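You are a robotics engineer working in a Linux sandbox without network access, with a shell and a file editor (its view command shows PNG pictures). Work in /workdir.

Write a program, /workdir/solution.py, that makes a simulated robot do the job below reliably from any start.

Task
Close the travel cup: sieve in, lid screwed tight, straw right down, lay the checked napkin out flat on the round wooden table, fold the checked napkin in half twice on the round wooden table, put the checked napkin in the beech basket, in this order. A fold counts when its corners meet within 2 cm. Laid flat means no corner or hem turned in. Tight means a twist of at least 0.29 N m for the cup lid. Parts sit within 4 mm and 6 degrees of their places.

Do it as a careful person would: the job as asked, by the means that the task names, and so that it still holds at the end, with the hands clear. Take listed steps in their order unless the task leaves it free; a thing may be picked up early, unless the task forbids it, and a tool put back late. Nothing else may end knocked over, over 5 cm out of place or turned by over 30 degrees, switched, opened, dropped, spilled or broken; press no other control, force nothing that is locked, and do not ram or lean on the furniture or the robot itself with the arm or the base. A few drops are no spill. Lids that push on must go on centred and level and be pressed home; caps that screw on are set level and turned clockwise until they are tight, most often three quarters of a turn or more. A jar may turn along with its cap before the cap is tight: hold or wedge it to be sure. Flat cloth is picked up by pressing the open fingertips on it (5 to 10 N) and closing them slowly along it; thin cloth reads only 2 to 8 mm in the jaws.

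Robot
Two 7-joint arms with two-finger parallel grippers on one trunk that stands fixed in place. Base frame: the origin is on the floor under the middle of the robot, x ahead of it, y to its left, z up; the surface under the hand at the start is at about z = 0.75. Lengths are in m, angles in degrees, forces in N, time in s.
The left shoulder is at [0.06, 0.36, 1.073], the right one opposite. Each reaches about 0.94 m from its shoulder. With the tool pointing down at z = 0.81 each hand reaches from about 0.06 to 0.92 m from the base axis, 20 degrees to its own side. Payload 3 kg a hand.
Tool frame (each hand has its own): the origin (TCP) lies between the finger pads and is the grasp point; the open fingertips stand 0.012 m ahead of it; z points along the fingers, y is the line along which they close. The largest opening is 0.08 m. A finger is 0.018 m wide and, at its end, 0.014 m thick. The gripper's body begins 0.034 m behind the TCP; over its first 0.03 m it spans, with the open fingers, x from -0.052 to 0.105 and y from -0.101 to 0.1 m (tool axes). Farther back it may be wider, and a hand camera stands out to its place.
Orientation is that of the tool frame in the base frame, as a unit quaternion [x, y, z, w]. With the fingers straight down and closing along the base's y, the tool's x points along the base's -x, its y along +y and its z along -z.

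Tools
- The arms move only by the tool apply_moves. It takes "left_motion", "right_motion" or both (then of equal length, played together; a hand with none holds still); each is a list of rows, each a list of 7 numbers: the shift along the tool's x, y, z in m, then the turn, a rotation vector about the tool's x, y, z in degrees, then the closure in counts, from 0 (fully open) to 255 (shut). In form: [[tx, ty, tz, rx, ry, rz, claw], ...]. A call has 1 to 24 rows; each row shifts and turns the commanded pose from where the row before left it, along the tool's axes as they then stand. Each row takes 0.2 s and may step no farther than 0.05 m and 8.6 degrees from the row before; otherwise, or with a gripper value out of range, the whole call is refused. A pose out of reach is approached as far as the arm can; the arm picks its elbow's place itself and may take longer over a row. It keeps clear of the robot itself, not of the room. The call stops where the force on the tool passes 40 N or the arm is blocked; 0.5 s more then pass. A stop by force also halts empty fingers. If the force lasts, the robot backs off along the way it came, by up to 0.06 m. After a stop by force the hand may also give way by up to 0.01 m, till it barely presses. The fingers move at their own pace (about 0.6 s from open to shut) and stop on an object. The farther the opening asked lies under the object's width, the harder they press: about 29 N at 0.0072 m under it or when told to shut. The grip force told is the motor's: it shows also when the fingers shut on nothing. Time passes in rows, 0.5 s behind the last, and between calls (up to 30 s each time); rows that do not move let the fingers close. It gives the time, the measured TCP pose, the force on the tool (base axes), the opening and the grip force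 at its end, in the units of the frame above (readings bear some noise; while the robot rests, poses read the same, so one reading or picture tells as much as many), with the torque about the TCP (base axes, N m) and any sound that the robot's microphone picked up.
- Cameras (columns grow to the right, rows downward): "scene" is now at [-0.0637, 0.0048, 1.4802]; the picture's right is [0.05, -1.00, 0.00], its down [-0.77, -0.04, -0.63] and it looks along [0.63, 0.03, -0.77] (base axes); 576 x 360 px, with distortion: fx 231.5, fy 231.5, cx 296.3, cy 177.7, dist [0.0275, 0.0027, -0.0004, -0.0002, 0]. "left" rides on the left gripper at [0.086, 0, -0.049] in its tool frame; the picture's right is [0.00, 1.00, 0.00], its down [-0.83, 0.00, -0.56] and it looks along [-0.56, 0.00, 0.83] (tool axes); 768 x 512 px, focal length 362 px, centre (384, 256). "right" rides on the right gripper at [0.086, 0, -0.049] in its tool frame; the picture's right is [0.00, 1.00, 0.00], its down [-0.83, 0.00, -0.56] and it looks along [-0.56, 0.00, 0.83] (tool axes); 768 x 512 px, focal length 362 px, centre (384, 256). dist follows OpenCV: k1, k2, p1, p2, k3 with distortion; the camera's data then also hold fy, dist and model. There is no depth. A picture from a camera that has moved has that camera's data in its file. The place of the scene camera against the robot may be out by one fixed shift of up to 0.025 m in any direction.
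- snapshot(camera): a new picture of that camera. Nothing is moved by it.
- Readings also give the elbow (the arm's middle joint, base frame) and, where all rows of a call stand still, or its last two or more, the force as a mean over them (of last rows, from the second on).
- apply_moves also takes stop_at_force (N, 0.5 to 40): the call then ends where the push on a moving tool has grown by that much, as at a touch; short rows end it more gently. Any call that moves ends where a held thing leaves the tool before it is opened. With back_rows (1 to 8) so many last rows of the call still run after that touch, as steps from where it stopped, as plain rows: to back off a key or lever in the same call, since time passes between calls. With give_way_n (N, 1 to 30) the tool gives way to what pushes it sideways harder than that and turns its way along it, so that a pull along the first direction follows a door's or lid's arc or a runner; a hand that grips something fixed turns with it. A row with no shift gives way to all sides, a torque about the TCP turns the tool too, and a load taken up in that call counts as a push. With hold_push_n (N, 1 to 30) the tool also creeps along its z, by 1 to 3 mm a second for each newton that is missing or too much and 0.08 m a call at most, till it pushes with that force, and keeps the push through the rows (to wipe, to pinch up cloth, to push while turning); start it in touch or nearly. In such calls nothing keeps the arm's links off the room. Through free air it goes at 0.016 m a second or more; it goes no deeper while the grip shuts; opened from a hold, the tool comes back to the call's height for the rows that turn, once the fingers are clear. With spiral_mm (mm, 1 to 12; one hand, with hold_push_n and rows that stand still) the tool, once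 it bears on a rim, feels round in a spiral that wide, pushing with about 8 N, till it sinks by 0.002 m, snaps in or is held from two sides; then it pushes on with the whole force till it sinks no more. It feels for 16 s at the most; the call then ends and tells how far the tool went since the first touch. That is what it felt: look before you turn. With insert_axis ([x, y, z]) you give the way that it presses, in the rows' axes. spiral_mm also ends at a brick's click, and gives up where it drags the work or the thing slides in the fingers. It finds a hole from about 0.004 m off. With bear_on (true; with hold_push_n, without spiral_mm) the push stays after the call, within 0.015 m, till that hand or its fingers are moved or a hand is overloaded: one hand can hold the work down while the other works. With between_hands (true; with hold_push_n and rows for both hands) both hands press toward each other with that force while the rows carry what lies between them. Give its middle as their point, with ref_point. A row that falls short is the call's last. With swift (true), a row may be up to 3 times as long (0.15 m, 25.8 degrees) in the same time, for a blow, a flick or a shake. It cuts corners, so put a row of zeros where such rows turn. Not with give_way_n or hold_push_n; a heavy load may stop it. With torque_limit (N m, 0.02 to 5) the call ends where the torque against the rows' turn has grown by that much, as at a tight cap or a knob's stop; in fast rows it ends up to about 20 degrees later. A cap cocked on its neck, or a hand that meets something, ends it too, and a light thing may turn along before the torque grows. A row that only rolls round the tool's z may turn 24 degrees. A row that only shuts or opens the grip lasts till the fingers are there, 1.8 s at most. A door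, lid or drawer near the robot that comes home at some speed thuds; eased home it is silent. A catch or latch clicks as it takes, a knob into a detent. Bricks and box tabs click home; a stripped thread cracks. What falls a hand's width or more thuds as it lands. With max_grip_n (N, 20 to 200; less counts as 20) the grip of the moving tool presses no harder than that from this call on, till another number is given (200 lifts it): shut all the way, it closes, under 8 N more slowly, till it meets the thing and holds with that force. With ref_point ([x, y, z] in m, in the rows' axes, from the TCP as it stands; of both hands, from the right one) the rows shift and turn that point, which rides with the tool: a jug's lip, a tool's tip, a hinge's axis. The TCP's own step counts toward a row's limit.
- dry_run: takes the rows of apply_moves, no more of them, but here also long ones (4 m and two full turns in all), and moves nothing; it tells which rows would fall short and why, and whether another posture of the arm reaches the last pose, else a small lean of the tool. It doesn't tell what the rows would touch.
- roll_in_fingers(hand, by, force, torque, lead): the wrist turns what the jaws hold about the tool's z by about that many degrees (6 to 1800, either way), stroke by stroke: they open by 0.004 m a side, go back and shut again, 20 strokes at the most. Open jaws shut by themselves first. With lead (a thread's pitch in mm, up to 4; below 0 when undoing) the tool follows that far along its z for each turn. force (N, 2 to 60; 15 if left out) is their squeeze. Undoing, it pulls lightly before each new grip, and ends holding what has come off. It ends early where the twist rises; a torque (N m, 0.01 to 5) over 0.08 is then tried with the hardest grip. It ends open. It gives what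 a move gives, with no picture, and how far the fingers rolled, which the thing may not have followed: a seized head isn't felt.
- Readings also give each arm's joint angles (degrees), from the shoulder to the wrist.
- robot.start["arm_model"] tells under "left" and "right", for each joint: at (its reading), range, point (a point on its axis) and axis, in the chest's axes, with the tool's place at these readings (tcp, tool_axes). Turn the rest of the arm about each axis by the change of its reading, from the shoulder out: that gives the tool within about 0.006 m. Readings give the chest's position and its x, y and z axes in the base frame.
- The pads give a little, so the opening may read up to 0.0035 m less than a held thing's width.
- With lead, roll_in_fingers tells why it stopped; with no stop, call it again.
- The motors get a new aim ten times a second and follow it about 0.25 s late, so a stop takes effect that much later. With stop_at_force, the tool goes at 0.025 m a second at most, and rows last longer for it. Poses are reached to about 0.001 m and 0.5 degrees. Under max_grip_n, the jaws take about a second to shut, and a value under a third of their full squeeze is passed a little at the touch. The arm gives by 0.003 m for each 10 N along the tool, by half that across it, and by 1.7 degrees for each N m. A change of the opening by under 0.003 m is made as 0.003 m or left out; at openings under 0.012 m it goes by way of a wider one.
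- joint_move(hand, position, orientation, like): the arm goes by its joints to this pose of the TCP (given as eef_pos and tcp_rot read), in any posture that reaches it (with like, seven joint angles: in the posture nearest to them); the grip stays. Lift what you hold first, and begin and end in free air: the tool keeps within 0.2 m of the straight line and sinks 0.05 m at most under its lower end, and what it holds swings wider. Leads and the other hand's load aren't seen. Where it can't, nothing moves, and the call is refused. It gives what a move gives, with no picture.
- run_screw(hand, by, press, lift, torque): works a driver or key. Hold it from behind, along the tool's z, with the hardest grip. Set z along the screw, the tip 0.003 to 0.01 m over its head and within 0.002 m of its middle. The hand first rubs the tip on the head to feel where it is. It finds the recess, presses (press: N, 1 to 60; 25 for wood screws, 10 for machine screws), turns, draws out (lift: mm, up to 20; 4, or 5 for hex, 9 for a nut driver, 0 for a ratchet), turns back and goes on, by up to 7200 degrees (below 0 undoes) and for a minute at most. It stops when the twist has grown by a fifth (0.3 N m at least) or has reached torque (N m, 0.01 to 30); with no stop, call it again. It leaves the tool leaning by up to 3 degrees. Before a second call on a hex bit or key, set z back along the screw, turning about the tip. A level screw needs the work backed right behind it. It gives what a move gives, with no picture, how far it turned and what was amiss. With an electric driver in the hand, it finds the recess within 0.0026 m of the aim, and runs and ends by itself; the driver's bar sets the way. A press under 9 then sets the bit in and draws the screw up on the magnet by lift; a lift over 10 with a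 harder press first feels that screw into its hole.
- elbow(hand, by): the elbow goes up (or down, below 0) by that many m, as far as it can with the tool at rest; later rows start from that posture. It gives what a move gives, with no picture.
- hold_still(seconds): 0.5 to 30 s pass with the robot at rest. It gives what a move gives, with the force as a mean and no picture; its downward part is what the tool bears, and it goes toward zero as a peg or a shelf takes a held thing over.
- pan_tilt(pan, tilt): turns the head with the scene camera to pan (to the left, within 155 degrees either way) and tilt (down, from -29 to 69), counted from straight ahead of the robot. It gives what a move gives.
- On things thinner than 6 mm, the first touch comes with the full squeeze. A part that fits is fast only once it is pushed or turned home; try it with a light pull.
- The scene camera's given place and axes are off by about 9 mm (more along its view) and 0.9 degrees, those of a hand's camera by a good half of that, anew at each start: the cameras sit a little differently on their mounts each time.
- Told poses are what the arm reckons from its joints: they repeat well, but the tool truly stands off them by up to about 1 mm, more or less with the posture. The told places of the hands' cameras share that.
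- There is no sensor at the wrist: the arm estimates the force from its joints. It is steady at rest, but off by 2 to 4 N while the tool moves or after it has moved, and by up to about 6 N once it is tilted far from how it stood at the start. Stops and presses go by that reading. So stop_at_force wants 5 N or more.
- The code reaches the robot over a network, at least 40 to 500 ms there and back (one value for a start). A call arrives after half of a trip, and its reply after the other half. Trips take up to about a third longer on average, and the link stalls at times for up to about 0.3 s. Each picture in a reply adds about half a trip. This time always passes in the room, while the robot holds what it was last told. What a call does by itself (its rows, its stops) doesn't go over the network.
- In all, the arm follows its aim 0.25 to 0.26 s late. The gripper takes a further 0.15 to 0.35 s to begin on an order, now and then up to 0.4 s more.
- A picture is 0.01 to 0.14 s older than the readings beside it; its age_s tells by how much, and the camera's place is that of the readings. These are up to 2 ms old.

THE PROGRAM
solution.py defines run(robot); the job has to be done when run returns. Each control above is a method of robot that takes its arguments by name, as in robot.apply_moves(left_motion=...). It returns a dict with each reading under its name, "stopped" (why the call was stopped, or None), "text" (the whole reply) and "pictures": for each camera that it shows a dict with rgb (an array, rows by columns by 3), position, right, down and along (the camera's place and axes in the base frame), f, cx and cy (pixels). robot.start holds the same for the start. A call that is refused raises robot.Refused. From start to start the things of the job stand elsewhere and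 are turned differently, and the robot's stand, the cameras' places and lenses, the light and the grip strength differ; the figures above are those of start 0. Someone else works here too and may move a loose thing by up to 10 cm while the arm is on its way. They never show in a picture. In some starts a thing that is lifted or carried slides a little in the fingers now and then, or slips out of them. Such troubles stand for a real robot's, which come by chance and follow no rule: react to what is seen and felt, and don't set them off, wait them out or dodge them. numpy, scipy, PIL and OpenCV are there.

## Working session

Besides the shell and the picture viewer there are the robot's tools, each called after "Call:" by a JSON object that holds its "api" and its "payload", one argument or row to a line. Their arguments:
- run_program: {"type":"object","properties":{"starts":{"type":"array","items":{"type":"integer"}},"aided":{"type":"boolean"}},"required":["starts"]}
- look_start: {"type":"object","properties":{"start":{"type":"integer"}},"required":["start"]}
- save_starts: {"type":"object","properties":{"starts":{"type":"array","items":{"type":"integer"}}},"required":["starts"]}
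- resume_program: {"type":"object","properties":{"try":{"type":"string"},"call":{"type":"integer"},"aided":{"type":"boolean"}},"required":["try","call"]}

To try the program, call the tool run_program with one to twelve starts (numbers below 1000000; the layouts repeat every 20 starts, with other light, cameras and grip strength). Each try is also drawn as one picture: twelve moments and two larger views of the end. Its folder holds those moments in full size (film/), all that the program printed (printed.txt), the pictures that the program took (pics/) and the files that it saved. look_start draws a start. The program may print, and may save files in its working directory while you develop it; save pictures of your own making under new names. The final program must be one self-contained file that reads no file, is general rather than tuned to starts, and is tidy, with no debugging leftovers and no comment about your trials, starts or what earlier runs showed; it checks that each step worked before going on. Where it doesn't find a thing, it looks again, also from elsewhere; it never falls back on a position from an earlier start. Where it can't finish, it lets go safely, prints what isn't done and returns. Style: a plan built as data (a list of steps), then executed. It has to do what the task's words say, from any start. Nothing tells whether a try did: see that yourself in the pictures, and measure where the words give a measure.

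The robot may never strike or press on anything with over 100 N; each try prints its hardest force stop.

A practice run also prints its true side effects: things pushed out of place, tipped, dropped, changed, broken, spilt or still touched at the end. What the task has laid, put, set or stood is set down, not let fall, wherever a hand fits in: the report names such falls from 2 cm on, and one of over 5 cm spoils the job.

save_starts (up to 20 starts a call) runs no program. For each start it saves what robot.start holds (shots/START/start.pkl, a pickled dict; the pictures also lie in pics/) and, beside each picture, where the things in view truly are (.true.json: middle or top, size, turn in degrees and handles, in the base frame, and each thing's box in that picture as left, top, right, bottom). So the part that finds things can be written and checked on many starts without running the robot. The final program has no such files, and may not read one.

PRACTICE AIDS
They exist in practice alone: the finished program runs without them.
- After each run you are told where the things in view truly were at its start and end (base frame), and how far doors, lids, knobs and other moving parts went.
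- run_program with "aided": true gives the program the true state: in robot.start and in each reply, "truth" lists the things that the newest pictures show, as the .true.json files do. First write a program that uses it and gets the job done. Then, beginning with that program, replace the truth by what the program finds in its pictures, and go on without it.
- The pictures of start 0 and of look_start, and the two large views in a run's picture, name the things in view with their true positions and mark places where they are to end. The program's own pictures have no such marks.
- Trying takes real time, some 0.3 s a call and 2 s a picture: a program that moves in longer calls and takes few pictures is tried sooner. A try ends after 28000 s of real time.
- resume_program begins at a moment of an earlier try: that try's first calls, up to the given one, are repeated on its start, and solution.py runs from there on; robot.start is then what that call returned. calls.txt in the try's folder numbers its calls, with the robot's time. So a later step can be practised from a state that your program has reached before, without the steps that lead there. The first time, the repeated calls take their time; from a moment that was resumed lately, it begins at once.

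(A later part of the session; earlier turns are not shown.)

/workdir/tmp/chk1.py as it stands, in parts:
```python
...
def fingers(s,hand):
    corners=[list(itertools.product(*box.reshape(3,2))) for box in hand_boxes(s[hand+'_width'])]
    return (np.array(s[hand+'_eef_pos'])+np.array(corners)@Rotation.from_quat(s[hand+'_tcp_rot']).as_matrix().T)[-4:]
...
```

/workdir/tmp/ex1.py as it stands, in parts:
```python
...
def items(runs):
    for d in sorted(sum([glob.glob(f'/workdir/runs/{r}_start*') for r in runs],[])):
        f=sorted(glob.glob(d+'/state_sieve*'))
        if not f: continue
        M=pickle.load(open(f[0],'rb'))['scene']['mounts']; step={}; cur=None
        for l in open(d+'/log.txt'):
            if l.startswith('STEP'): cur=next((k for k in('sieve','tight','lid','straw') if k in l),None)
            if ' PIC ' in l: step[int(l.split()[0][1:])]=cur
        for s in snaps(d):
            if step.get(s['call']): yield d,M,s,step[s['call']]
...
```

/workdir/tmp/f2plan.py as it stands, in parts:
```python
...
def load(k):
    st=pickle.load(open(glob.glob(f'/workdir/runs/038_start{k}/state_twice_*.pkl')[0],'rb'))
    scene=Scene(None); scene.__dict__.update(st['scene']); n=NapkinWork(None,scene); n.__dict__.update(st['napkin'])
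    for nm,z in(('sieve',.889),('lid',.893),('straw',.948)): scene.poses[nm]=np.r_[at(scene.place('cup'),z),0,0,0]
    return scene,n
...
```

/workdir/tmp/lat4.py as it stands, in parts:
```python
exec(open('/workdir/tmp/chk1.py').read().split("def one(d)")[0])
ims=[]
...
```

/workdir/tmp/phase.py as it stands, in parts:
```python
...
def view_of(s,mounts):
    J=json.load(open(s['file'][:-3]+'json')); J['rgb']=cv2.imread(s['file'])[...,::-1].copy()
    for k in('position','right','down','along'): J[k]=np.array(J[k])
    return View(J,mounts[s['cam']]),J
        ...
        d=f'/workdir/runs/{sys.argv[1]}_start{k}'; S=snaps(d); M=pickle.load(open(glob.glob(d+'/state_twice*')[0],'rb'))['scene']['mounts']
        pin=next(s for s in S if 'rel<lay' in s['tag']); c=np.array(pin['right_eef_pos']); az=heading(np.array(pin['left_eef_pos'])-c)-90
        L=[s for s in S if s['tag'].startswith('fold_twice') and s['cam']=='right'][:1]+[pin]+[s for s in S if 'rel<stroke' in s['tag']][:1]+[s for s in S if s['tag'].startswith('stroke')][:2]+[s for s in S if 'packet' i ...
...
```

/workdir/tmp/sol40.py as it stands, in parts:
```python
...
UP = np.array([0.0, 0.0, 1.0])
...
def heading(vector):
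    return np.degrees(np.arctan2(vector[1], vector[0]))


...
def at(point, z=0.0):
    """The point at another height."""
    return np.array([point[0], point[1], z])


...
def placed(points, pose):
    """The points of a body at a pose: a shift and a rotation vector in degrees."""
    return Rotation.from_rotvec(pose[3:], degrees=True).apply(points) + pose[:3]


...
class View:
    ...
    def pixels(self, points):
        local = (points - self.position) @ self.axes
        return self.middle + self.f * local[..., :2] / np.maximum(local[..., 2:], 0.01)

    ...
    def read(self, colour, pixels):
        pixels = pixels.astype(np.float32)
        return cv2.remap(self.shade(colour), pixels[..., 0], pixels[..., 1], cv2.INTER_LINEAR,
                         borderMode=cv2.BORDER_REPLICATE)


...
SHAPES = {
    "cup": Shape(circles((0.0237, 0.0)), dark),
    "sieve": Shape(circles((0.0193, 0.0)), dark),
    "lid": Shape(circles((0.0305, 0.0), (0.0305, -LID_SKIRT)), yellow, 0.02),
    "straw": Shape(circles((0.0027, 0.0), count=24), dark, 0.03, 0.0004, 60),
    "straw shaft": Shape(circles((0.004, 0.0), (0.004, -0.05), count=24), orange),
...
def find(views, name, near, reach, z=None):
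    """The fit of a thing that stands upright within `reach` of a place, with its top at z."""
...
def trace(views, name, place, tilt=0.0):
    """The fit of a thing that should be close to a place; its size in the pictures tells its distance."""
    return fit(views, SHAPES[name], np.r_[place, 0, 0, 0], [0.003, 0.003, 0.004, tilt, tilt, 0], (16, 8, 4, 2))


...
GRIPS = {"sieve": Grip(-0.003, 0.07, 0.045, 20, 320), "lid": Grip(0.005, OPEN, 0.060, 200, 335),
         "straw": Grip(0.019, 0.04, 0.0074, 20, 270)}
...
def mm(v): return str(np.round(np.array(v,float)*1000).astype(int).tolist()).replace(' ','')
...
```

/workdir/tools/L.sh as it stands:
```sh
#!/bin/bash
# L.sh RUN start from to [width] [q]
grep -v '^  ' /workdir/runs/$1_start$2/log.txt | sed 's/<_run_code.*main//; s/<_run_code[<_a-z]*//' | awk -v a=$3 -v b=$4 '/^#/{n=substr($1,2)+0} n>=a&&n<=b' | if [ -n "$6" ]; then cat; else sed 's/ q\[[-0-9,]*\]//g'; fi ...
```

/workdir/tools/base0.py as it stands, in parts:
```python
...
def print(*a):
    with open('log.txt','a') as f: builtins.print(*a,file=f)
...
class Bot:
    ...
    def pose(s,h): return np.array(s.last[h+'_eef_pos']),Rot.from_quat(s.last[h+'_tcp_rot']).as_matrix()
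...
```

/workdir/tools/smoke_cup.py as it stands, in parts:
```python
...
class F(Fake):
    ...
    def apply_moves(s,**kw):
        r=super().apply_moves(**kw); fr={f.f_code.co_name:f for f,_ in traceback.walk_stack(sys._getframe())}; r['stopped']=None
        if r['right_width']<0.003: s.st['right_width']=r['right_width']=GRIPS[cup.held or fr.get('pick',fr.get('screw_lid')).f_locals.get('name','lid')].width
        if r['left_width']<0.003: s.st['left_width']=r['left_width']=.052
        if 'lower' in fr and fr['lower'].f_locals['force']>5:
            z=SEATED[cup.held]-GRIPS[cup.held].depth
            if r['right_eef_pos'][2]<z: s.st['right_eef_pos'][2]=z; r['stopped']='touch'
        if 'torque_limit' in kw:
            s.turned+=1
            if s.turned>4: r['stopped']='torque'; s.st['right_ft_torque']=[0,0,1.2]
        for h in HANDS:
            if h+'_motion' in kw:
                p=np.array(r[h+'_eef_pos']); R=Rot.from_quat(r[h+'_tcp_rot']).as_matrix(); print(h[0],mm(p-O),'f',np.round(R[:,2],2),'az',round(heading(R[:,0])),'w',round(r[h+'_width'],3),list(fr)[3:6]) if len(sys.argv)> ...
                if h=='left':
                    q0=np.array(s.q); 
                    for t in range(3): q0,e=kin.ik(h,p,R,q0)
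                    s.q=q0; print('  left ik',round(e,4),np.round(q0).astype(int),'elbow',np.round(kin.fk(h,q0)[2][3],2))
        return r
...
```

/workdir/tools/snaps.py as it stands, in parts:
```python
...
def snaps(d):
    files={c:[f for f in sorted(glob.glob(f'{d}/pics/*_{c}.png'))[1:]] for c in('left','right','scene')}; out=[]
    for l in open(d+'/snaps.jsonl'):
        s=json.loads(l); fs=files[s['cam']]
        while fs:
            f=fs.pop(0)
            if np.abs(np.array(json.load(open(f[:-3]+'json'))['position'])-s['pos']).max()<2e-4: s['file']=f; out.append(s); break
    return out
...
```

```bash
cd /workdir; cat src/b_vision.py
```

```text
# ---------------------------------------------------------------- pictures

# The middles of the open fingers' pads in the tool's axes, and the right one's outline in pixel rows and columns.
PAD_PLACES = np.array([[-0.0005, -0.044, 0.0027], [-0.0005, 0.044, 0.0027]])
PAD_OUTLINE = np.array([[-46, -23], [-46, 20], [14, 53], [52, 23], [52, -10], [-3, -31], [-25, -32]])


class View:
    """A picture with its camera.

    `mount` is the camera's shift and turn from where it is said to be; `fingers` are convex bodies in front of it.
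    """

    def __init__(self, picture, mount=np.zeros(6), fingers=()):
        self.picture, self.fingers = picture, list(fingers)
        self.rgb = np.asarray(picture["rgb"])
        self.f, self.middle = picture["f"], np.array([picture["cx"], picture["cy"]]) - 0.5
        told = np.stack([picture["right"], picture["down"], picture["along"]], 1)
        self.position = picture["position"] + told @ mount[:3]
        self.axes = told @ Rotation.from_rotvec(mount[3:]).as_matrix()
        self.shades = {}

    def pixels(self, points):
        local = (points - self.position) @ self.axes
        return self.middle + self.f * local[..., :2] / np.maximum(local[..., 2:], 0.01)

    def rays(self, pixels):
        flat = (pixels - self.middle) / self.f
        return normed(np.concatenate([flat, np.ones_like(flat[..., :1])], -1) @ self.axes.T)

    def points(self, pixels, z):
        """Where the rays of these pixels pass the height z."""
        rays = self.rays(pixels)
        return self.position + rays * (z - self.position[2]) / np.minimum(rays[..., 2:], -0.01)

    def shows(self, pixels, others=()):
        """Which pixels lie in the picture and are hidden neither by the fingers nor by the other convex bodies."""
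        clear = np.zeros(self.rgb.shape[:2], np.uint8)
        clear[3:-3, 3:-3] = 1
        for body in self.fingers + list(others):
            if ((body - self.position) @ self.axes[:, 2] > 0.01).all():
                cv2.fillConvexPoly(clear, cv2.convexHull(self.pixels(body).astype(np.int32)), 0)
        columns, rows = np.moveaxis(np.clip(np.rint(pixels), 0, np.array(clear.shape[::-1]) - 1).astype(int), -1, 0)
        return clear[rows, columns] > 0

    def shade(self, colour):
        if colour not in self.shades:
            smooth = cv2.GaussianBlur(np.float32(self.rgb), (0, 0), 0.7)
            self.shades[colour] = colour(*np.moveaxis(smooth + 6, 2, 0))
        return self.shades[colour]

    def read(self, colour, pixels):
        pixels = pixels.astype(np.float32)
        return cv2.remap(self.shade(colour), pixels[..., 0], pixels[..., 1], cv2.INTER_LINEAR,
                         borderMode=cv2.BORDER_REPLICATE)


def dark(r, g, b):
    return -0.4 * np.log(r + g + b)


def light(r, g, b):
    return -dark(r, g, b)


def teal(r, g, b):
    return (np.minimum(g, 1.1 * b) - r - np.abs(g - b)) / (r + g + b)


def yellow(r, g, b):
    return (2 * np.minimum(r, g) - b - np.maximum(r, g)) / (r + g + b)


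def orange(r, g, b):
    return (np.min([r - g, g - 0.6 * b, 2.5 * r - 3.5 * g], 0) - b) / (r + g + b)


def grey(r, g, b):
    return (np.minimum(b, g) - np.maximum(r, g)) / (r + g + b)


def green(r, g, b):
    return (g - np.maximum(r, b)) / (r + g + b)


def pale(r, g, b):
    return (2 * g - r - b) / (r + g + b)


def unwooden(r, g, b):
    return 0.7 * (g - r) / (r + g + b)


def standout(*rgb):
    rgb = np.stack(rgb, -1)
    around = cv2.medianBlur(np.uint8(np.minimum(rgb, 255)), 45)
    return np.minimum(length(np.log(rgb / around)) / 3, 0.2) - 0.05


def grid(centre, reach, step):
    """A level square of points round the centre; rows run along x and columns along y."""
    marks = np.arange(-reach, reach + step / 2, step)
    return centre + np.stack(np.meshgrid(marks, marks, [0.0], indexing="ij"), -1)[:, :, 0]


def feature_tracks(views):
    """Features that several views share, as (view number, track number, pixel) arrays."""
    sift = cv2.SIFT_create(2500, contrastThreshold=0.008, edgeThreshold=20)
    pixels, looks = [], []
    for view in views:
        keys, described = sift.detectAndCompute(view.rgb.mean(2).astype(np.uint8), None)
        pixels.append(np.array([key.pt for key in keys]) - 0.25)
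        looks.append(np.sqrt(described / described.sum(1, keepdims=True)))
    first = np.cumsum([0] + [len(p) for p in pixels])
    links = []
    for i, j in itertools.combinations(range(len(views)), 2):
        pairs = np.array([(best.queryIdx, best.trainIdx) for best, other in cv2.BFMatcher().knnMatch(
            looks[i], looks[j], k=2) if best.distance < 0.8 * other.distance], int).reshape(-1, 2)
        a, b = pixels[i][pairs[:, 0]], pixels[j][pairs[:, 1]]
        p, q, base = views[i].rays(a), views[j].rays(b), views[j].position - views[i].position
        n, m = np.cross(base, p), np.cross(base, q)
        coplanar = np.abs((n * q).sum(1)) < 0.05 * np.hypot(length(n), length(m))
        ahead = (n * np.cross(p, q)).sum(1) > 0
        links.append(pairs[coplanar & ahead & (length(a - b) > 5)] + [first[i], first[j]])
    links = np.vstack(links)
    track = connected_components(coo_matrix((np.ones(len(links)), links.T), (first[-1],) * 2), directed=False)[1]
    seen_in = np.repeat(np.arange(len(views)), np.diff(first))
    members = np.bincount(track)
    distinct = np.bincount(np.unique(track * len(views) + seen_in) // len(views))
    keep = ((members >= 2) & (members == distinct))[track]
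    return seen_in[keep], np.unique(track[keep], return_inverse=True)[1], np.vstack(pixels)[keep]


def nearest_points(origins, rays, group):
    """For each group of rays, the point that lies nearest to them all."""
    across = np.eye(3) - rays[:, :, None] * rays[:, None, :]
    sums = np.zeros((group.max() + 1, 3, 3)) + 1e-9 * np.eye(3)
    pulls = np.zeros((group.max() + 1, 3))
    np.add.at(sums, group, across)
    np.add.at(pulls, group, np.einsum("nij,nj->ni", across, origins))
    return np.linalg.solve(sums, pulls[..., None])[..., 0]


def edge_slopes(shade, contrast):
    """The direction in which a shade falls at each cell, cut short where it falls only a little."""
    slopes = np.array(np.gradient(cv2.GaussianBlur(shade, (0, 0), 1.0)))
    return -slopes / (np.hypot(*slopes) + contrast / 3)


def best_outline(slopes, outlines):
    """Which of the convex outlines, given in cells about their middle, lies best on edges, and at which cell."""
    size, best = int(max(length(outline).max() for outline in outlines)) + 2, (-np.inf, 0, None)
    for index, outline in enumerate(outlines):
        rim, normals = hull(outline, outline, 8 * size)
        score = 0
        for axis in (0, 1):
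            kernel = np.zeros((2 * size + 1,) * 2, np.float32)
            np.add.at(kernel, tuple(np.rint(rim).astype(int).T + size), normals[:, axis] / len(rim))
            score = score + cv2.filter2D(np.float32(slopes[axis]), -1, kernel, borderType=cv2.BORDER_CONSTANT)
        if score.max() > best[0]:
            best = (score.max(), index, np.unravel_index(score.argmax(), score.shape))
    return best[1:]


def pad_pixels(views, pads):
    """Where the pads of the open fingers show in a hand camera's pictures."""
    still = View(dict(views[0].picture, rgb=np.median([view.rgb for view in views], 0)))
    slopes, found = edge_slopes(still.shade(dark), 0.03), []
    for column, row in still.pixels(pads).astype(int):
        outline = PAD_OUTLINE * (1, np.sign(column - still.middle[0]))
        window = slopes[:, row - 120:, column - 140:column + 140]
        _, cell = best_outline(window, [scale * outline for scale in np.arange(0.76, 1.3, 0.02)])
        found.append((column - 140 + cell[1], row - 120 + cell[0]))
    return np.array(found)


def calibrate(views, pads):
    """The mount of a hand camera that makes its views of the room agree, and how many features bear it out.

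    `pads` are the places of the hand's finger pads at the first view.
    """
    seen_in, track, pixels = feature_tracks(views)
    origins = np.array([view.position for view in views])[seen_in]
    axes = np.array([view.axes for view in views])[seen_in]
    flat = (pixels - views[0].middle) / views[0].f
    local, pads_seen = normed(np.c_[flat, np.ones(len(flat))]), pad_pixels(views, pads)

    def misses(mount, keep):
        origin = origins[keep] + axes[keep] @ mount[:3]
        turned = axes[keep] @ Rotation.from_rotvec(mount[3:]).as_matrix()
        points = nearest_points(origin, np.einsum("nij,nj->ni", turned, local[keep]), track[keep])
        seen = np.einsum("nji,nj->ni", turned, points[track[keep]] - origin)
        return views[0].f * (seen[:, :2] / seen[:, 2:] - flat[keep])

    def near_misses(mount):
        return np.r_[(View(views[0].picture, mount).pixels(pads) - pads_seen).ravel(), mount / likely]

    likely = np.repeat([0.005, 0.01], 3)
    mount = least_squares(near_misses, np.zeros(6), x_scale=likely).x
    for gate in (20, 4, 2):
        worst = np.zeros(track.max() + 1)
        np.maximum.at(worst, track, length(misses(mount, track >= 0)))
        keep = worst[track] < gate
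        mount = least_squares(lambda x: np.r_[misses(x, keep).ravel(), np.tile(near_misses(x), 100) / 10], mount,
                              loss="cauchy", f_scale=gate / 4, x_scale=likely, max_nfev=15).x
    return mount, keep.sum()


Shape = namedtuple("Shape", "points colour contrast step samples", defaults=(0.03, 0.001, 160))
Fit = namedtuple("Fit", "pose support")


def match(views, shape, centre, reach, turns=(0,)):
    """The pose near `centre`, at its height, where the shape's outline agrees best with the views' edges."""
    ground = grid(centre, reach + length(shape.points[:, :2]).max(), shape.step)
    slopes, cover = 0, 0.7
    for view in views:
        pixels = view.pixels(ground)
        shown = view.shows(pixels)
        slopes, cover = slopes + shown * edge_slopes(view.read(shape.colour, pixels), shape.contrast), cover + shown
    outlines = [placed(shape.points, [0, 0, 0, 0, 0, turn])[:, :2] / shape.step for turn in turns]
    index, cell = best_outline(slopes / cover, outlines)
    return np.r_[ground[cell], 0, 0, turns[index]]


def outline_edges(view, shape, pose, reach):
    """Body points on the shape's outline in a view, their normals, the edges found there and their strength."""
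    below = placed(shape.points, pose) - view.position
    body, outward = hull(shape.points, below[:, :2] / np.maximum(-below[:, 2:], 0.005), shape.samples)
    points = placed(body, pose)
    pixels = view.pixels(points)
    along = view.pixels(points + 1e-4 * outward @ [[0, 1, 0], [-1, 0, 0]]) - pixels
    normals = normed(along @ [[0, 1], [-1, 0]])
    offsets = np.arange(-reach - 1, reach + 1.1, 0.25)
    profile = view.read(shape.colour, pixels[:, None] + offsets[:, None] * normals[:, None])
    fall = ndimage.gaussian_filter1d(profile[:, :-8] - profile[:, 8:], 2, axis=1)
    peak = (fall * np.exp(-0.5 * (offsets[4:-4] / reach) ** 2)).argmax(1)
    strength = fall[np.arange(len(peak)), peak] / shape.contrast
    shown = view.shows(pixels)
    return body[shown], normals[shown], (pixels + offsets[4:-4][peak, None] * normals)[shown], strength[shown]


def fit(views, shape, pose, slack, reaches=(8, 4, 2)):
    """Draw the shape's outline onto the views' edges; `slack` is how far each number of the pose may be off.

    The support is, for each view, the share of its visible outline that lies on a clear edge.
    """
    guess, slack = np.array(pose, float), np.array(slack, float)
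    change, scale = np.zeros(6), max(view.f / length(view.position - guess[:3]) for view in views)
    leeway = max(1.2, 0.8 * min(shape.step, 0.001) * scale)

    def misses(change, edges):
        return [((view.pixels(placed(body, guess + slack * change)) - found) * normals).sum(1)
                for view, (body, normals, found, _) in zip(views, edges)]

    for reach in np.maximum(reaches, 1.7 * leeway):
        edges = [outline_edges(view, shape, guess + slack * change, reach) for view in views]
        clear = np.concatenate([edge[3] > 1 for edge in edges])
        change = least_squares(lambda x: np.r_[np.concatenate(misses(x, edges))[clear] / reach * 4, x],
                               change, loss="cauchy", max_nfev=12).x
    support = [np.sum((np.abs(miss) < leeway) & (edge[3] > 1)) / max(len(miss), 40)
               for miss, edge in zip(misses(change, edges), edges)]
    return Fit(guess + slack * change, np.array(support))
```

```bash
cd /workdir; tools/L.sh 040 4 0 130 170 | grep -v "travel<\|calibrated" | head -130
```

```text
SAY 4
STEP find the things 0
#1 PIC scene first_glance<survey cup[611,-141,814] sieve[708,-143,773] straw[711,-56,849] lid[611,-54,774]
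SAY Could not find the things: it does not look right
STEP find the things 28
#29 PIC scene first_glance<survey cup[611,-141,814] sieve[708,-143,773] straw[711,-56,849] lid[611,-54,774]
STEP put the sieve in 56
#58 PIC right hover<pick<seat cup[611,-141,814] sieve[708,-143,773] straw[711,-56,849] lid[611,-54,774]
#60 PIC right hover<hold_cup<make_room cup[611,-141,814] sieve[708,-143,773] straw[711,-56,849] lid[611,-54,774]
#61 t144 hold_cup<make_room<pick r[610,-141,960] F[0,0,-1] T0.0 w0.0801 g0 
#62 t150 hold_cup<make_room<pick l[468,44,969] F[-2,-1,2] T-0.04 w0.0801 g0 
#63 t153 hold_cup<make_room<pick l[462,-116,902] F[-6,-2,1] T0.21 w0.0801 g0 
#64 PIC right expect<hold_cup<make_room cup[611,-141,814] sieve[708,-143,773] straw[711,-56,849] lid[611,-54,774]
#65 t156 hold_cup<make_room<pick l[502,-122,831] F[-3,-2,1] T0.3 w0.0801 g0 
#66 PIC right expect<hold_cup<make_room cup[611,-141,814] sieve[708,-143,773] straw[711,-56,849] lid[611,-54,774]
#67 t157 hold_cup<make_room<pick l[550,-131,831] F[-4,-1,2] T0.14 w0.0801 g0 
#68 PIC right expect<hold_cup<make_room cup[611,-141,814] sieve[708,-143,773] straw[711,-56,849] lid[611,-54,774]
#69 t161 hold_cup<make_room<pick l[610,-141,831] F[-3,-1,0] T0.08 w0.0801 g0 
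#70 PIC right expect<hold_cup<make_room cup[611,-141,814] sieve[708,-143,773] straw[711,-56,849] lid[611,-54,774]
#71 t164 hold_cup<make_room<pick l[610,-142,832] F[-3,0,0] T-0.04 w0.0522 g23 
#72 PIC right hold_cup<make_room<pick cup[611,-141,814] sieve[708,-143,773] straw[711,-56,849] lid[611,-54,774]
#73 t167 shift_cup<make_room<pick l[598,-157,832] F[-3,-3,1] T0.4 w0.0522 g23 
#74 t168 leave_cup<make_room<pick l[598,-157,832] F[-3,-3,2] T0.43 w0.0801 g0 
#75 t170 leave_cup<make_room<pick l[519,-143,832] F[-4,-3,3] T0.31 w0.0801 g0 
#76 t172 leave_cup<make_room<pick l[460,-132,936] F[-3,-4,1] T0.17 w0.0801 g0 
#77 t178 park_left<make_room<pick l[454,119,1027] F[-4,-1,0] T-0.33 w0.0801 g0 
#78 t182 park_left<make_room<pick l[420,250,1081] F[-1,0,0] T-0.05 w0.0801 g0 
#80 PIC right hover<pick<seat cup[599,-157,814] sieve[708,-143,773] straw[711,-56,849] lid[611,-54,774]
#82 PIC right expect<pick<seat cup[599,-157,814] sieve[708,-143,773] straw[711,-56,849] lid[611,-54,774]
#83 t191 pick<seat r[708,-144,797] F[1,0,0] T-0.01 w0.07 g0 
#84 PIC right expect<pick<seat cup[599,-157,814] sieve[708,-143,773] straw[711,-56,849] lid[611,-54,774]
#85 t194 pick<seat r[708,-144,797] F[1,1,0] T0.06 w0.0448 g19 
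#86 t196 pick<seat r[708,-144,841] F[0,0,-1] T0.0 w0.0444 g18 
#87 t198 seat r[552,-119,1000] F[0,0,-1] T-0.02 w0.0441 g17 
#88 PIC right seat cup[599,-157,814] sieve[552,-119,977] straw[711,-56,849] lid[611,-54,774]
#89 t201 seat r[599,-154,928] F[1,0,0] T0.0 w0.0441 g17 
#90 t203 lower<seat r[599,-154,916] F[0,0,-1] T0.04 w0.0441 g17 stopped in row 3 (right hand): the force on the tool changed by as much as was asked
#91 t205 seat r[553,-116,1000] F[0,0,-1] T0.05 w0.0441 g17 
#92 PIC right seat cup[600,-157,814] sieve[553,-116,977]t5 straw[711,-56,849] lid[611,-54,774]
#93 t207 seat r[553,-117,1000] F[0,0,0] T0.04 w0.0441 g18 
#94 t209 seat r[553,-117,1000] F[1,0,0] T0.04 w0.0441 g17 
#95 PIC right seat cup[600,-157,814] sieve[553,-118,977] straw[711,-56,849] lid[611,-54,774]
#96 t212 seat r[600,-154,926] F[0,0,0] T0.01 w0.0441 g17 
#97 t213 lower<seat r[600,-153,916] F[-1,1,1] T-0.01 w0.0441 g16 stopped in row 3 (right hand): the force on the tool changed by as much as was asked
#98 t216 seat r[554,-117,999] F[0,0,-1] T-0.06 w0.0441 g18 
#99 PIC right seat cup[599,-158,814] sieve[554,-118,977]t2 straw[711,-56,849] lid[611,-54,774]
#100 t218 seat r[600,-156,927] F[0,-1,0] T0.14 w0.0441 g17 
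#101 t220 lower<seat r[600,-156,911] F[0,0,-2] T0.05 w0.0441 g17 stopped in row 3 (right hand): the force on the tool changed by as much as was asked
#102 t223 seat r[554,-117,1000] F[0,1,-1] T-0.07 w0.0441 g17 
#103 PIC right seat cup[599,-158,814] sieve[552,-118,978]t6 straw[711,-56,849] lid[611,-54,774]
#104 t225 seat r[554,-117,1000] F[1,0,0] T-0.09 w0.0441 g17 
#105 t226 seat r[554,-117,1000] F[1,0,0] T-0.08 w0.0441 g17 
#106 PIC right seat cup[599,-158,814] sieve[555,-119,978] straw[711,-56,849] lid[611,-54,774]
#107 t229 seat r[600,-155,927] F[0,-1,0] T0.05 w0.0441 g17 
#108 t231 lower<seat r[601,-154,915] F[-1,1,0] T0.0 w0.0441 g17 stopped in row 2 (right hand): the force on the tool changed by as much as was asked
#109 t233 seat r[553,-117,1000] F[0,-1,-1] T-0.02 w0.0441 g17 
#110 PIC right seat cup[599,-158,814] sieve[554,-119,978] straw[711,-56,849] lid[611,-54,774]
#111 t236 seat r[598,-154,927] F[0,0,-1] T0.04 w0.0441 g17 
#112 t237 lower<seat r[599,-153,916] F[0,0,0] T-0.05 w0.0441 g16 stopped in row 2 (right hand): the force on the tool changed by as much as was asked
#113 t240 seat r[553,-117,1000] F[0,-1,-2] T0.06 w0.0441 g17 
#114 PIC right seat cup[599,-158,814] sieve[554,-119,978] straw[711,-56,849] lid[611,-54,774]
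#115 t242 seat r[598,-156,927] F[1,0,-1] T0.04 w0.0441 g17 
#116 t244 lower<seat r[598,-156,912] F[1,0,-1] T-0.01 w0.0441 g17 stopped in row 3 (right hand): the force on the tool changed by as much as was asked
Traceback (most recent call last):
<run_path>.Failed: the sieve does not go onto the cup

SAY Could not put the sieve in: the sieve does not go onto the cup
#117 t247 let_go r[708,-143,847] F[0,0,0] T-0.01 w0.0441 g17 
#118 t250 let_go r[707,-143,799] F[0,0,0] T-0.02 w0.0441 g17 stopped in row 2 (right hand): the force on the tool changed by as much as was asked
#119 t253 let_go r[708,-143,980] F[0,0,-1] T-0.08 w0.0801 g0 
STEP put the sieve in 119
#121 PIC right hover<pick<seat cup[600,-158,814] sieve[702,-139,773] straw[711,-56,849] lid[611,-54,774]
#123 PIC right expect<pick<seat cup[600,-158,814] sieve[702,-139,773] straw[711,-56,849] lid[611,-54,774]
#124 t264 pick<seat r[701,-139,795] F[0,1,0] T0.05 w0.0689 g0 
#125 PIC right expect<pick<seat cup[600,-158,814] sieve[702,-139,773] straw[711,-56,849] lid[611,-54,774]
#126 t267 pick<seat r[701,-139,795] F[0,1,0] T0.06 w0.0448 g19 
#127 t269 pick<seat r[701,-139,840] F[0,0,-1] T0.02 w0.0444 g18 
#128 t272 seat r[632,-109,999] F[0,0,-1] T0.04 w0.0444 g18 
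#129 PIC right seat cup[600,-158,814] sieve[632,-108,977] straw[711,-56,849] lid[611,-54,774]
#130 t274 seat r[598,-158,925] F[-1,0,-1] T0.06 w0.0444 g18 
```

```bash
cd /workdir; cat tools/dev.py | head -70; ls runs/040_start4 runs/040_start4/pics | head -40
```

```text
import sys,glob,json,pickle,time; sys.path.insert(0,'/workdir/tools')
import cv2,numpy as np
from vis import load; from snaps import snaps,thing; from montage import montage
for _f in sorted(glob.glob('/workdir/src/[a-y]_*.py')): exec(compile(open(_f).read(),_f,'exec'))
np.set_printoptions(precision=4,suppress=True,linewidth=170)
SHIFT={**dict.fromkeys((0,2,3,6,8,14,16),(0,0)),1:(.05,.1),7:(.05,.1),4:(0,.05),11:(0,.05),5:(.05,-.05),**dict.fromkeys((9,12,13,17,18,19),(.05,.05)),10:(-.1,.1),15:(.1,0)}
def org(k): return np.r_[SHIFT[k%20],0.]
K21=(0,1,2,3,4,5,6,8,9,10,14,15)
def mm(v,n=1): return str(np.round(np.array(v,float)*1000,n).tolist() if n else np.round(np.array(v,float)*1000).astype(int).tolist()).replace(' ','')
def draw(view,shape,pose,im=None,col=(0,0,255)):
    if im is None: im=view.rgb[:,:,::-1].astype(np.uint8).copy()
    b,_=hull(shape.points,view.pixels(placed(shape.points,pose)),120)
    for p in view.pixels(placed(b,pose)):
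        if view.shows(p): im[int(round(p[1])),int(round(p[0]))]=col
    return im
runs/040_start4:
calls.txt
film
film.png
log.txt
pics
printed.txt
snaps.jsonl
solution.py
state_basket_485.pkl
state_find_0.pkl
state_find_28.pkl
state_flat_260.pkl
state_lid_134.pkl
state_once_301.pkl
state_sieve_119.pkl
state_sieve_56.pkl
state_straw_237.pkl
state_tight_151.pkl
state_twice_428.pkl

runs/040_start4/pics:
000_left.json
000_left.png
000_right.json
000_right.png
000_scene.json
000_scene.png
001_scene.json
001_scene.png
005_right.json
005_right.png
007_right.json
007_right.png
010_right.json
010_right.png
013_right.json
013_right.png
015_right.json
015_right.png
```

```bash
cd /workdir; cat tmp/chk1.py | head -40; cat tools/snaps.py
```

```text
import sys,re; exec(open('/workdir/tmp/phase.py').read().split("if __name__")[0])
from multiprocessing import Pool
def fingers(s,hand):
    corners=[list(itertools.product(*box.reshape(3,2))) for box in hand_boxes(s[hand+'_width'])]
    return (np.array(s[hand+'_eef_pos'])+np.array(corners)@Rotation.from_quat(s[hand+'_tcp_rot']).as_matrix().T)[-4:]
T=lambda s:np.array(next(x for x in s['truth'] if 'napkin' in x['name'])['own_corners'])
def nap(d,s,z,colour=pale):
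    st=pickle.load(open(sorted(glob.glob(d+'/state_once*'))[0],'rb')); sc=Scene(None); sc.__dict__.update(st['scene'])
    v,J=view_of(s,sc.mounts); v.fingers=list(fingers(s,s['cam'])); return Napkin(v,T(s).mean(0),sc.bodies().values() if colour is pale else (),z,colour),st
R=lambda v:np.round(1000*np.array(v)).astype(int).tolist()
def one(d):
    try:
        S=snaps(d); out=d[-11:]
        s=[s for s in S if 'is_flat' in s['tag']][-1]; n,st=nap(d,s,.751); az=st['napkin']['azimuth']; q=n.quad(az); t=T(s)
        x=next(x for x in s['truth'] if 'napkin' in x['name'])
        out+=f" flat {x['lies_open']} top{x['top_z']} gaps{R([length(n.outline-c).min() for c in q])} sides{R(length(q-np.roll(q,-1,0)))} true{R(length(t-np.roll(t,-1,0)))} z{R(t[:,2]-.751)}"
        s=[s for s in S if 'is_folded_once' in s['tag'] or 'strip_hems' in s['tag']][0]; n,st=nap(d,s,.752); q=n.quad(az); t=T(s)
        left=heading(q[0]-q[1]); H=n.hems(q[0],(left+90,left+180),(True,True))+n.hems(q[1],(left+90,left),(True,False))
        out+=f" | F1 {R((t[3]-t[0])[:2])}{R((t[2]-t[1])[:2])} len{R(length(q-np.roll(q,-1,0))[[3,1]])} h{R([h.short for h in H])}"
    except Exception as e: out+=' '+repr(e)[:40]
    return out.replace(', ',',')
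if __name__=='__main__':
    with Pool(8) as p: print('\n'.join(p.map(one,sorted(sum([glob.glob(f'/workdir/runs/{r}_start*') for r in sys.argv[1:]],[])))))
import json,glob,sys,numpy as np
sys.path.insert(0,'/workdir/tools'); from vis import load
def snaps(d):
    files={c:[f for f in sorted(glob.glob(f'{d}/pics/*_{c}.png'))[1:]] for c in('left','right','scene')}; out=[]
    for l in open(d+'/snaps.jsonl'):
        s=json.loads(l); fs=files[s['cam']]
        while fs:
            f=fs.pop(0)
            if np.abs(np.array(json.load(open(f[:-3]+'json'))['position'])-s['pos']).max()<2e-4: s['file']=f; out.append(s); break
    return out
def thing(s,name): return next((x for x in s['truth'] if x['name']==name),None)
if __name__=='__main__':
    run,starts,tags=sys.argv[1],sys.argv[2].split(','),sys.argv[3].split(',')
    for k in starts:
        S=snaps(f'/workdir/runs/{run}_start{k}')
        for t in tags:
            t,_,c=t.partition(':'); m=[s['file'] for s in S if s['tag']==t and (not c or s['cam'][0]==c[0])]
            if m: print(m[-1] if len(c)<2 else m[int(c[1:])])
```

```bash
cd /workdir; cat tmp/phase.py | head -20; cat > tmp/seat1.py <<'E'
exec(open('/workdir/tmp/chk1.py').read().split("def one")[0])
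def one(d):
    out=[]
    try:
        S=snaps(d); f=sorted(glob.glob(d+'/state_sieve*'))
        if not f: return ''
        st=pickle.load(open(f[0],'rb')); mounts=st['scene']['mounts']
        for s in S:
            if s['tag']=='seat' or s['tag'].startswith('seat<'):
                v,J=view_of(s,mounts); v.fingers=list(fingers(s,'right'))
                th={x['name'].split()[-1]:np.array(x['centre']) for x in s['truth']}
                tcp=np.array(s['right_eef_pos']); name='sieve' if s['right_width']<.05 else 'lid'; base='cup' if name=='sieve' else 'sieve'
                if name not in th or 'cup' not in th: continue
                part,sup=trace([v],name,tcp+GRIPS[name].depth*UP,1.5)
                z=.874 if base=='cup' else .889
                b=find([v],base,th['cup'],.03,z)
                ax=Rotation.from_quat(s['right_tcp_rot']).as_matrix()
                out.append(f"{d[-11:]} #{s['call']} {name} az{heading(ax[:,0]):.0f} part{mm(part[:2]-th[name][:2])} z{mm(part[2]-tcp[2])} tilt{np.round(part[3:5],1)} s{sup[0]:.2f} base{mm(b.pose[:2]-th['cup'][:2])} s{b.support[0]:.2f} rel{mm(b.pose[:2]-th['cup'][:2]-part[:2]+th[name][:2])} tcp{mm(tcp[:2]-th[name][:2])}")
    except Exception as e: out.append(d+repr(e)[:60])
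    return '\n'.join(out[:2]+[o for o in out[2:] if ' lid ' in o][:1])
if __name__=='__main__':
    with Pool(2) as p: print('\n'.join(x for x in p.map(one,sorted(sum([glob.glob(f'/workdir/runs/{r}_start*') for r in sys.argv[1:]],[]))) if x))
E
python3 tmp/seat1.py 039 040
```

```text
import sys,pickle,glob,json,numpy as np
sys.path.insert(0,'/workdir/tools')
src=''.join(open(f).read() for f in sorted(glob.glob('/workdir/src/[a-y]_*.py')))
exec(src)
from snaps import snaps
def view_of(s,mounts):
    J=json.load(open(s['file'][:-3]+'json')); J['rgb']=cv2.imread(s['file'])[...,::-1].copy()
    for k in('position','right','down','along'): J[k]=np.array(J[k])
    return View(J,mounts[s['cam']]),J
def ortho(s,mounts,c,az,z=.753,ra=(-.13,.11),rc=(-.05,.2)):
    v,J=view_of(s,mounts); a,b=np.meshgrid(np.arange(*ra,.0008),np.arange(rc[1],rc[0],-.0008))
    P=at(c,z)+a[...,None]*unit(az)+b[...,None]*unit(az+90); px=v.pixels(P).astype(np.float32)
    im=cv2.remap(J['rgb'][...,::-1].copy(),px[...,0],px[...,1],cv2.INTER_LINEAR)
    x=next((x for x in s['truth'] if 'napkin' in x['name']),None)
    if x:
        for n,p in zip('ABCD',np.array(x['own_corners'])):
            q=(int(((p-c)@unit(az)-ra[0])/.0008),int((rc[1]-(p-c)@unit(az+90))/.0008)); cv2.circle(im,q,2,(0,0,255),-1); cv2.putText(im,n,q,0,.4,(255,0,0),1)
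    return im
if __name__=='__main__':
    rows=[]
/workdir/runs/039_start0KeyError('centre')
/workdir/runs/039_start1KeyError('centre')
/workdir/runs/039_start10KeyError('centre')
/workdir/runs/039_start14KeyError('centre')
/workdir/runs/039_start15KeyError('centre')
/workdir/runs/039_start2KeyError('centre')
/workdir/runs/039_start3KeyError('centre')
/workdir/runs/039_start4KeyError('centre')
/workdir/runs/039_start5KeyError('centre')
/workdir/runs/039_start6KeyError('centre')
/workdir/runs/039_start8KeyError('centre')
/workdir/runs/039_start9KeyError('centre')
/workdir/runs/040_start0KeyError('centre')
/workdir/runs/040_start1KeyError('centre')
/workdir/runs/040_start15KeyError('centre')
/workdir/runs/040_start4KeyError('centre')
/workdir/runs/040_start5KeyError('centre')
/workdir/runs/040_start8KeyError('centre')
```

```bash
cd /workdir; sed -i "s/for x in s\['truth'\]}/for x in s['truth'] if 'centre' in x}/" tmp/seat1.py; python3 tmp/seat1.py 039 040
```

```text
/workdir/runs/039_start0NameError("name 'mm' is not defined")
/workdir/runs/039_start1NameError("name 'mm' is not defined")
/workdir/runs/039_start10NameError("name 'mm' is not defined")
/workdir/runs/039_start14NameError("name 'mm' is not defined")
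/workdir/runs/039_start15NameError("name 'mm' is not defined")
/workdir/runs/039_start2NameError("name 'mm' is not defined")
/workdir/runs/039_start3NameError("name 'mm' is not defined")
/workdir/runs/039_start4NameError("name 'mm' is not defined")
/workdir/runs/039_start5NameError("name 'mm' is not defined")
/workdir/runs/039_start6NameError("name 'mm' is not defined")
/workdir/runs/039_start8NameError("name 'mm' is not defined")
/workdir/runs/039_start9NameError("name 'mm' is not defined")
/workdir/runs/040_start0NameError("name 'mm' is not defined")
/workdir/runs/040_start1NameError("name 'mm' is not defined")
/workdir/runs/040_start15NameError("name 'mm' is not defined")
/workdir/runs/040_start4NameError("name 'mm' is not defined")
/workdir/runs/040_start5NameError("name 'mm' is not defined")
/workdir/runs/040_start8NameError("name 'mm' is not defined")
```

```bash
cd /workdir; sed -i "1a mm=lambda v:str(np.round(np.array(v,float)*1000,1).tolist()).replace(' ','')" tmp/seat1.py; python3 tmp/seat1.py 039 040
```

```text
/039_start0 #38 sieve az-40 part[-0.7,-0.7] z-2.1 tilt[-0.2  0. ] s0.86 base[-0.7,-0.8] s1.00 rel[0.1,-0.1] tcp[1.0,-1.3]
/039_start0 #53 lid az-50 part[-0.6,-1.4] z5.7 tilt[ 0.5 -0.2] s0.93 base[-0.5,-1.9] s1.00 rel[0.1,-0.5] tcp[0.4,-1.0]
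/039_start0 #57 lid az-50 part[-0.3,-0.8] z5.6 tilt[1.3 0.5] s0.99 base[-0.6,-1.9] s1.00 rel[-0.2,-1.1] tcp[0.3,-0.2]
/039_start1 #38 sieve az-40 part[-2.1,1.8] z-4.6 tilt[0.3 0. ] s0.91 base[-1.2,0.9] s0.90 rel[0.8,-0.9] tcp[-0.1,-0.3]
/039_start1 #53 lid az-50 part[-1.0,0.6] z5.0 tilt[ 0.3 -0.6] s0.99 base[-0.2,0.6] s1.00 rel[0.9,-0.1] tcp[-0.5,0.4]
/039_start1 #57 lid az-50 part[-1.1,0.7] z5.1 tilt[ 0.5 -0.4] s0.99 base[-0.5,0.5] s0.99 rel[0.6,-0.3] tcp[-1.3,0.5]
039_start10 #38 sieve az-40 part[0.2,-0.1] z-3.1 tilt[-0.1 -0.1] s0.88 base[-0.0,-0.7] s1.00 rel[-0.2,-0.6] tcp[0.8,0.2]
039_start10 #53 lid az-50 part[-0.3,-1.9] z5.5 tilt[ 0.9 -0.3] s0.97 base[0.2,-0.3] s1.00 rel[0.4,1.6] tcp[0.4,-0.9]
039_start10 #57 lid az-50 part[0.4,-1.1] z5.6 tilt[ 0.6 -0.3] s0.97 base[0.6,0.5] s1.00 rel[0.2,1.6] tcp[0.9,-0.3]
039_start14 #38 sieve az-40 part[0.6,-0.1] z-3.1 tilt[-0.  -0.3] s0.81 base[0.3,0.1] s0.98 rel[-0.3,0.1] tcp[0.5,-0.5]
039_start14 #53 lid az-50 part[0.9,-0.8] z5.4 tilt[1.  1.7] s1.00 base[1.0,0.3] s0.93 rel[0.1,1.1] tcp[-0.3,0.0]
039_start15 #45 sieve az-105 part[0.1,0.2] z-3.9 tilt[-0.6 -0.2] s1.00 base[0.4,-0.2] s1.00 rel[0.3,-0.4] tcp[-0.3,0.7]
039_start15 #62 lid az-60 part[0.4,-0.5] z4.9 tilt[1.3 0.2] s0.99 base[1.2,0.4] s0.99 rel[0.8,0.9] tcp[-0.1,-0.2]
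039_start15 #66 lid az-60 part[0.2,-0.5] z5.0 tilt[1.3 0.1] s0.98 base[1.3,0.8] s0.96 rel[1.0,1.3] tcp[-0.2,0.0]
/039_start2 #38 sieve az-40 part[-0.0,1.5] z-2.1 tilt[-0.2 -0.1] s0.82 base[-0.2,0.9] s0.98 rel[-0.2,-0.6] tcp[0.6,0.4]
/039_start2 #67 lid az-50 part[0.4,1.2] z6.0 tilt[-0.3  0.1] s0.98 base[0.5,1.6] s0.99 rel[0.1,0.4] tcp[-0.3,0.7]
/039_start3 #38 sieve az-40 part[-0.6,-0.4] z-4.2 tilt[0.7 0.8] s0.89 base[-0.8,-0.1] s1.00 rel[-0.2,0.3] tcp[0.0,0.0]
/039_start3 #53 lid az-130 part[-0.1,-0.4] z5.9 tilt[0.7 0.4] s0.98 base[-1.0,0.3] s1.00 rel[-0.9,0.7] tcp[0.0,-0.4]
/039_start4 #66 sieve az-40 part[0.0,-0.1] z-2.4 tilt[-0.4 -0.4] s0.82 base[0.2,1.6] s0.80 rel[0.2,1.6] tcp[0.7,0.4]
/039_start4 #70 sieve az-40 part[-0.6,-0.9] z-1.4 tilt[3.5 0.3] s0.90 base[-0.1,1.5] s0.85 rel[0.6,2.4] tcp[0.7,-0.7]
/039_start4 #92 lid az-50 part[0.1,-0.7] z5.6 tilt[ 0.6 -0.1] s1.00 base[0.0,0.4] s0.91 rel[-0.1,1.1] tcp[0.2,0.4]
/039_start5 #38 sieve az-40 part[0.4,-2.2] z-2.7 tilt[-12.7  11. ] s0.41 base[-0.3,-0.4] s0.96 rel[-0.7,1.8] tcp[-0.6,-0.8]
/039_start5 #51 sieve az-40 part[-0.9,-0.5] z-8.1 tilt[0. 0.] s0.89 base[-0.9,-0.4] s0.95 rel[-0.1,0.0] tcp[1.0,-1.0]
/039_start6 #45 sieve az-120 part[-0.4,-0.5] z-2.4 tilt[-0.2 -0.1] s0.90 base[-0.3,0.0] s1.00 rel[0.1,0.6] tcp[0.2,0.3]
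/039_start6 #60 lid az-50 part[0.8,-1.0] z5.5 tilt[0.8 0.3] s0.98 base[0.5,0.7] s0.97 rel[-0.3,1.7] tcp[-0.6,0.6]
/039_start8 #50 sieve az-40 part[0.5,0.4] z-2.8 tilt[0.1 0.1] s0.83 base[0.1,0.4] s0.97 rel[-0.4,-0.0] tcp[-0.4,0.2]
/039_start9 #38 sieve az-40 part[-0.4,-0.8] z-2.4 tilt[-0.4 -0. ] s0.76 base[-0.9,-0.9] s1.00 rel[-0.5,-0.0] tcp[0.6,-1.0]
/039_start9 #53 lid az-50 part[-1.3,-1.3] z5.8 tilt[ 1.4 -0.2] s0.98 base[-0.9,-0.6] s1.00 rel[0.4,0.7] tcp[-0.8,0.0]
/040_start0 #38 sieve az-40 part[0.0,-0.7] z-2.4 tilt[-0.3 -0. ] s0.81 base[-0.3,-0.5] s1.00 rel[-0.3,0.2] tcp[0.7,-0.8]
/040_start0 #53 lid az-50 part[0.2,-0.6] z5.6 tilt[0.6 0.1] s0.93 base[0.6,-1.0] s1.00 rel[0.4,-0.4] tcp[0.1,0.2]
/040_start1 #38 sieve az-40 part[-2.2,2.5] z-4.4 tilt[0.2 0.2] s0.91 base[-1.3,0.9] s0.94 rel[0.9,-1.6] tcp[0.1,0.3]
/040_start1 #42 sieve az-40 part[-3.8,3.0] z-2.9 tilt[-6.7 -8.5] s0.77 base[-0.8,0.7] s0.92 rel[3.0,-2.2] tcp[-2.7,1.6]
/040_start1 #64 lid az-50 part[-0.9,0.7] z5.1 tilt[ 0.1 -0.4] s0.95 base[-0.9,-0.2] s0.97 rel[-0.0,-0.9] tcp[-0.9,0.6]
040_start15 #38 sieve az-40 part[0.5,-0.0] z-3.1 tilt[-0.3  0.1] s0.78 base[0.5,-0.3] s0.98 rel[-0.0,-0.2] tcp[0.8,-0.9]
040_start15 #53 lid az-50 part[1.4,-0.7] z6.0 tilt[0.6 1.4] s0.96 base[-0.3,-0.2] s0.99 rel[-1.7,0.4] tcp[-0.1,-0.5]
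040_start15 #57 lid az-50 part[1.3,-0.0] z5.9 tilt[0.5 1.4] s0.96 base[-0.1,-0.0] s0.99 rel[-1.5,0.0] tcp[-0.2,0.2]
/040_start4 #88 sieve az-40 part[-0.6,-0.1] z-2.7 tilt[-0.4 -0.5] s0.86 base[0.1,1.7] s0.85 rel[0.7,1.8] tcp[-0.2,0.5]
/040_start4 #92 sieve az-40 part[-0.5,-1.5] z-1.9 tilt[4.4 0.8] s0.87 base[-0.1,0.9] s0.89 rel[0.4,2.4] tcp[0.2,-0.3]
/040_start4 #144 lid az-55 part[1.1,-1.6] z0.1 tilt[1.3 1.3] s0.49 base[0.2,0.5] s0.91 rel[-0.9,2.1] tcp[0.1,0.6]
/040_start5 #38 sieve az-40 part[-0.6,-0.0] z-2.5 tilt[-0.5  0.3] s0.82 base[-0.8,-0.2] s0.96 rel[-0.2,-0.2] tcp[0.0,0.3]
/040_start5 #75 lid az-70 part[-1.0,-0.8] z6.9 tilt[ 0.6 -0.8] s0.80 base[-0.2,-0.0] s1.00 rel[0.7,0.8] tcp[-0.4,0.4]
/040_start8 #38 sieve az-40 part[-0.0,-0.2] z-3.0 tilt[-0.   0.2] s0.83 base[0.2,0.3] s0.96 rel[0.2,0.5] tcp[-1.1,-0.3]
/040_start8 #75 lid az-120 part[0.2,0.2] z2.1 tilt[ 1.8 -0.5] s0.93 base[-0.1,0.1] s0.97 rel[-0.3,-0.1] tcp[-0.1,0.4]
/040_start8 #79 lid az-120 part[0.9,-0.4] z2.6 tilt[ 2.3 -1. ] s0.94 base[-0.5,0.2] s0.97 rel[-1.4,0.6] tcp[1.2,0.8]
```

```bash
cd /workdir; cat > tmp/seat2.py <<'E'
exec(open('/workdir/tmp/seat1.py').read().split("def one")[0])
ims=[]
for d,call in (('040_start4',88),('039_start4',66),('040_start1',38),('040_start0',38)):
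    d='/workdir/runs/'+d; S=snaps(d); st=pickle.load(open(sorted(glob.glob(d+'/state_sieve*'))[0],'rb')); mounts=st['scene']['mounts']
    s=next(s for s in S if s['call']==call); v,J=view_of(s,mounts); v.fingers=list(fingers(s,'right'))
    th={x['name'].split()[-1]:np.array(x['centre']) for x in s['truth'] if 'centre' in x}
    b=find([v],'cup',th['cup'],.03,.874); im=cv2.resize(J['rgb'][...,::-1].copy(),None,fx=3,fy=3,interpolation=cv2.INTER_CUBIC)
    part,sup=trace([v],'sieve',np.array(s['right_eef_pos'])-.003*UP,1.5)
    for nm,p,col in(('cup',b.pose,(0,0,255)),('cup',np.r_[at(th['cup'],.874),0,0,0],(0,255,0)),('sieve',part,(0,0,255))):
        for q in v.pixels(placed(SHAPES[nm].points,p)): cv2.circle(im,tuple(np.int32(q*3+1.5)),1,col,-1)
    c=np.int32(v.pixels(b.pose[:3])*3); a=im[max(c[1]-200,0):c[1]+200,c[0]-200:c[0]+200]
    c=np.int32(v.pixels(part[:3])*3); a2=im[max(c[1]-260,0):c[1]+260,c[0]-260:c[0]+260]
    ims.append(np.vstack([cv2.resize(a,(400,400)),cv2.resize(a2,(400,400))])); print(mounts['right'].round(4))
cv2.imwrite('/workdir/tmp/m.png',np.hstack(ims))
E
python3 tmp/seat2.py
```

```text
Traceback (most recent call last):
  File "/workdir/tmp/seat2.py", line 1, in <module>
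    exec(open('/workdir/tmp/seat1.py').read().split("def one")[0])
    ~~~~^^^^^^^^^^^^^^^^^^^^^^^^^^^^^^^^^^^^^^^^^^^^^^^^^^^^^^^^^^
  File "<string>", line 1
    exec(open('/workdir/tmp/chk1.py').read().split("
                                                   ^
SyntaxError: unterminated string literal (detected at line 1)
```

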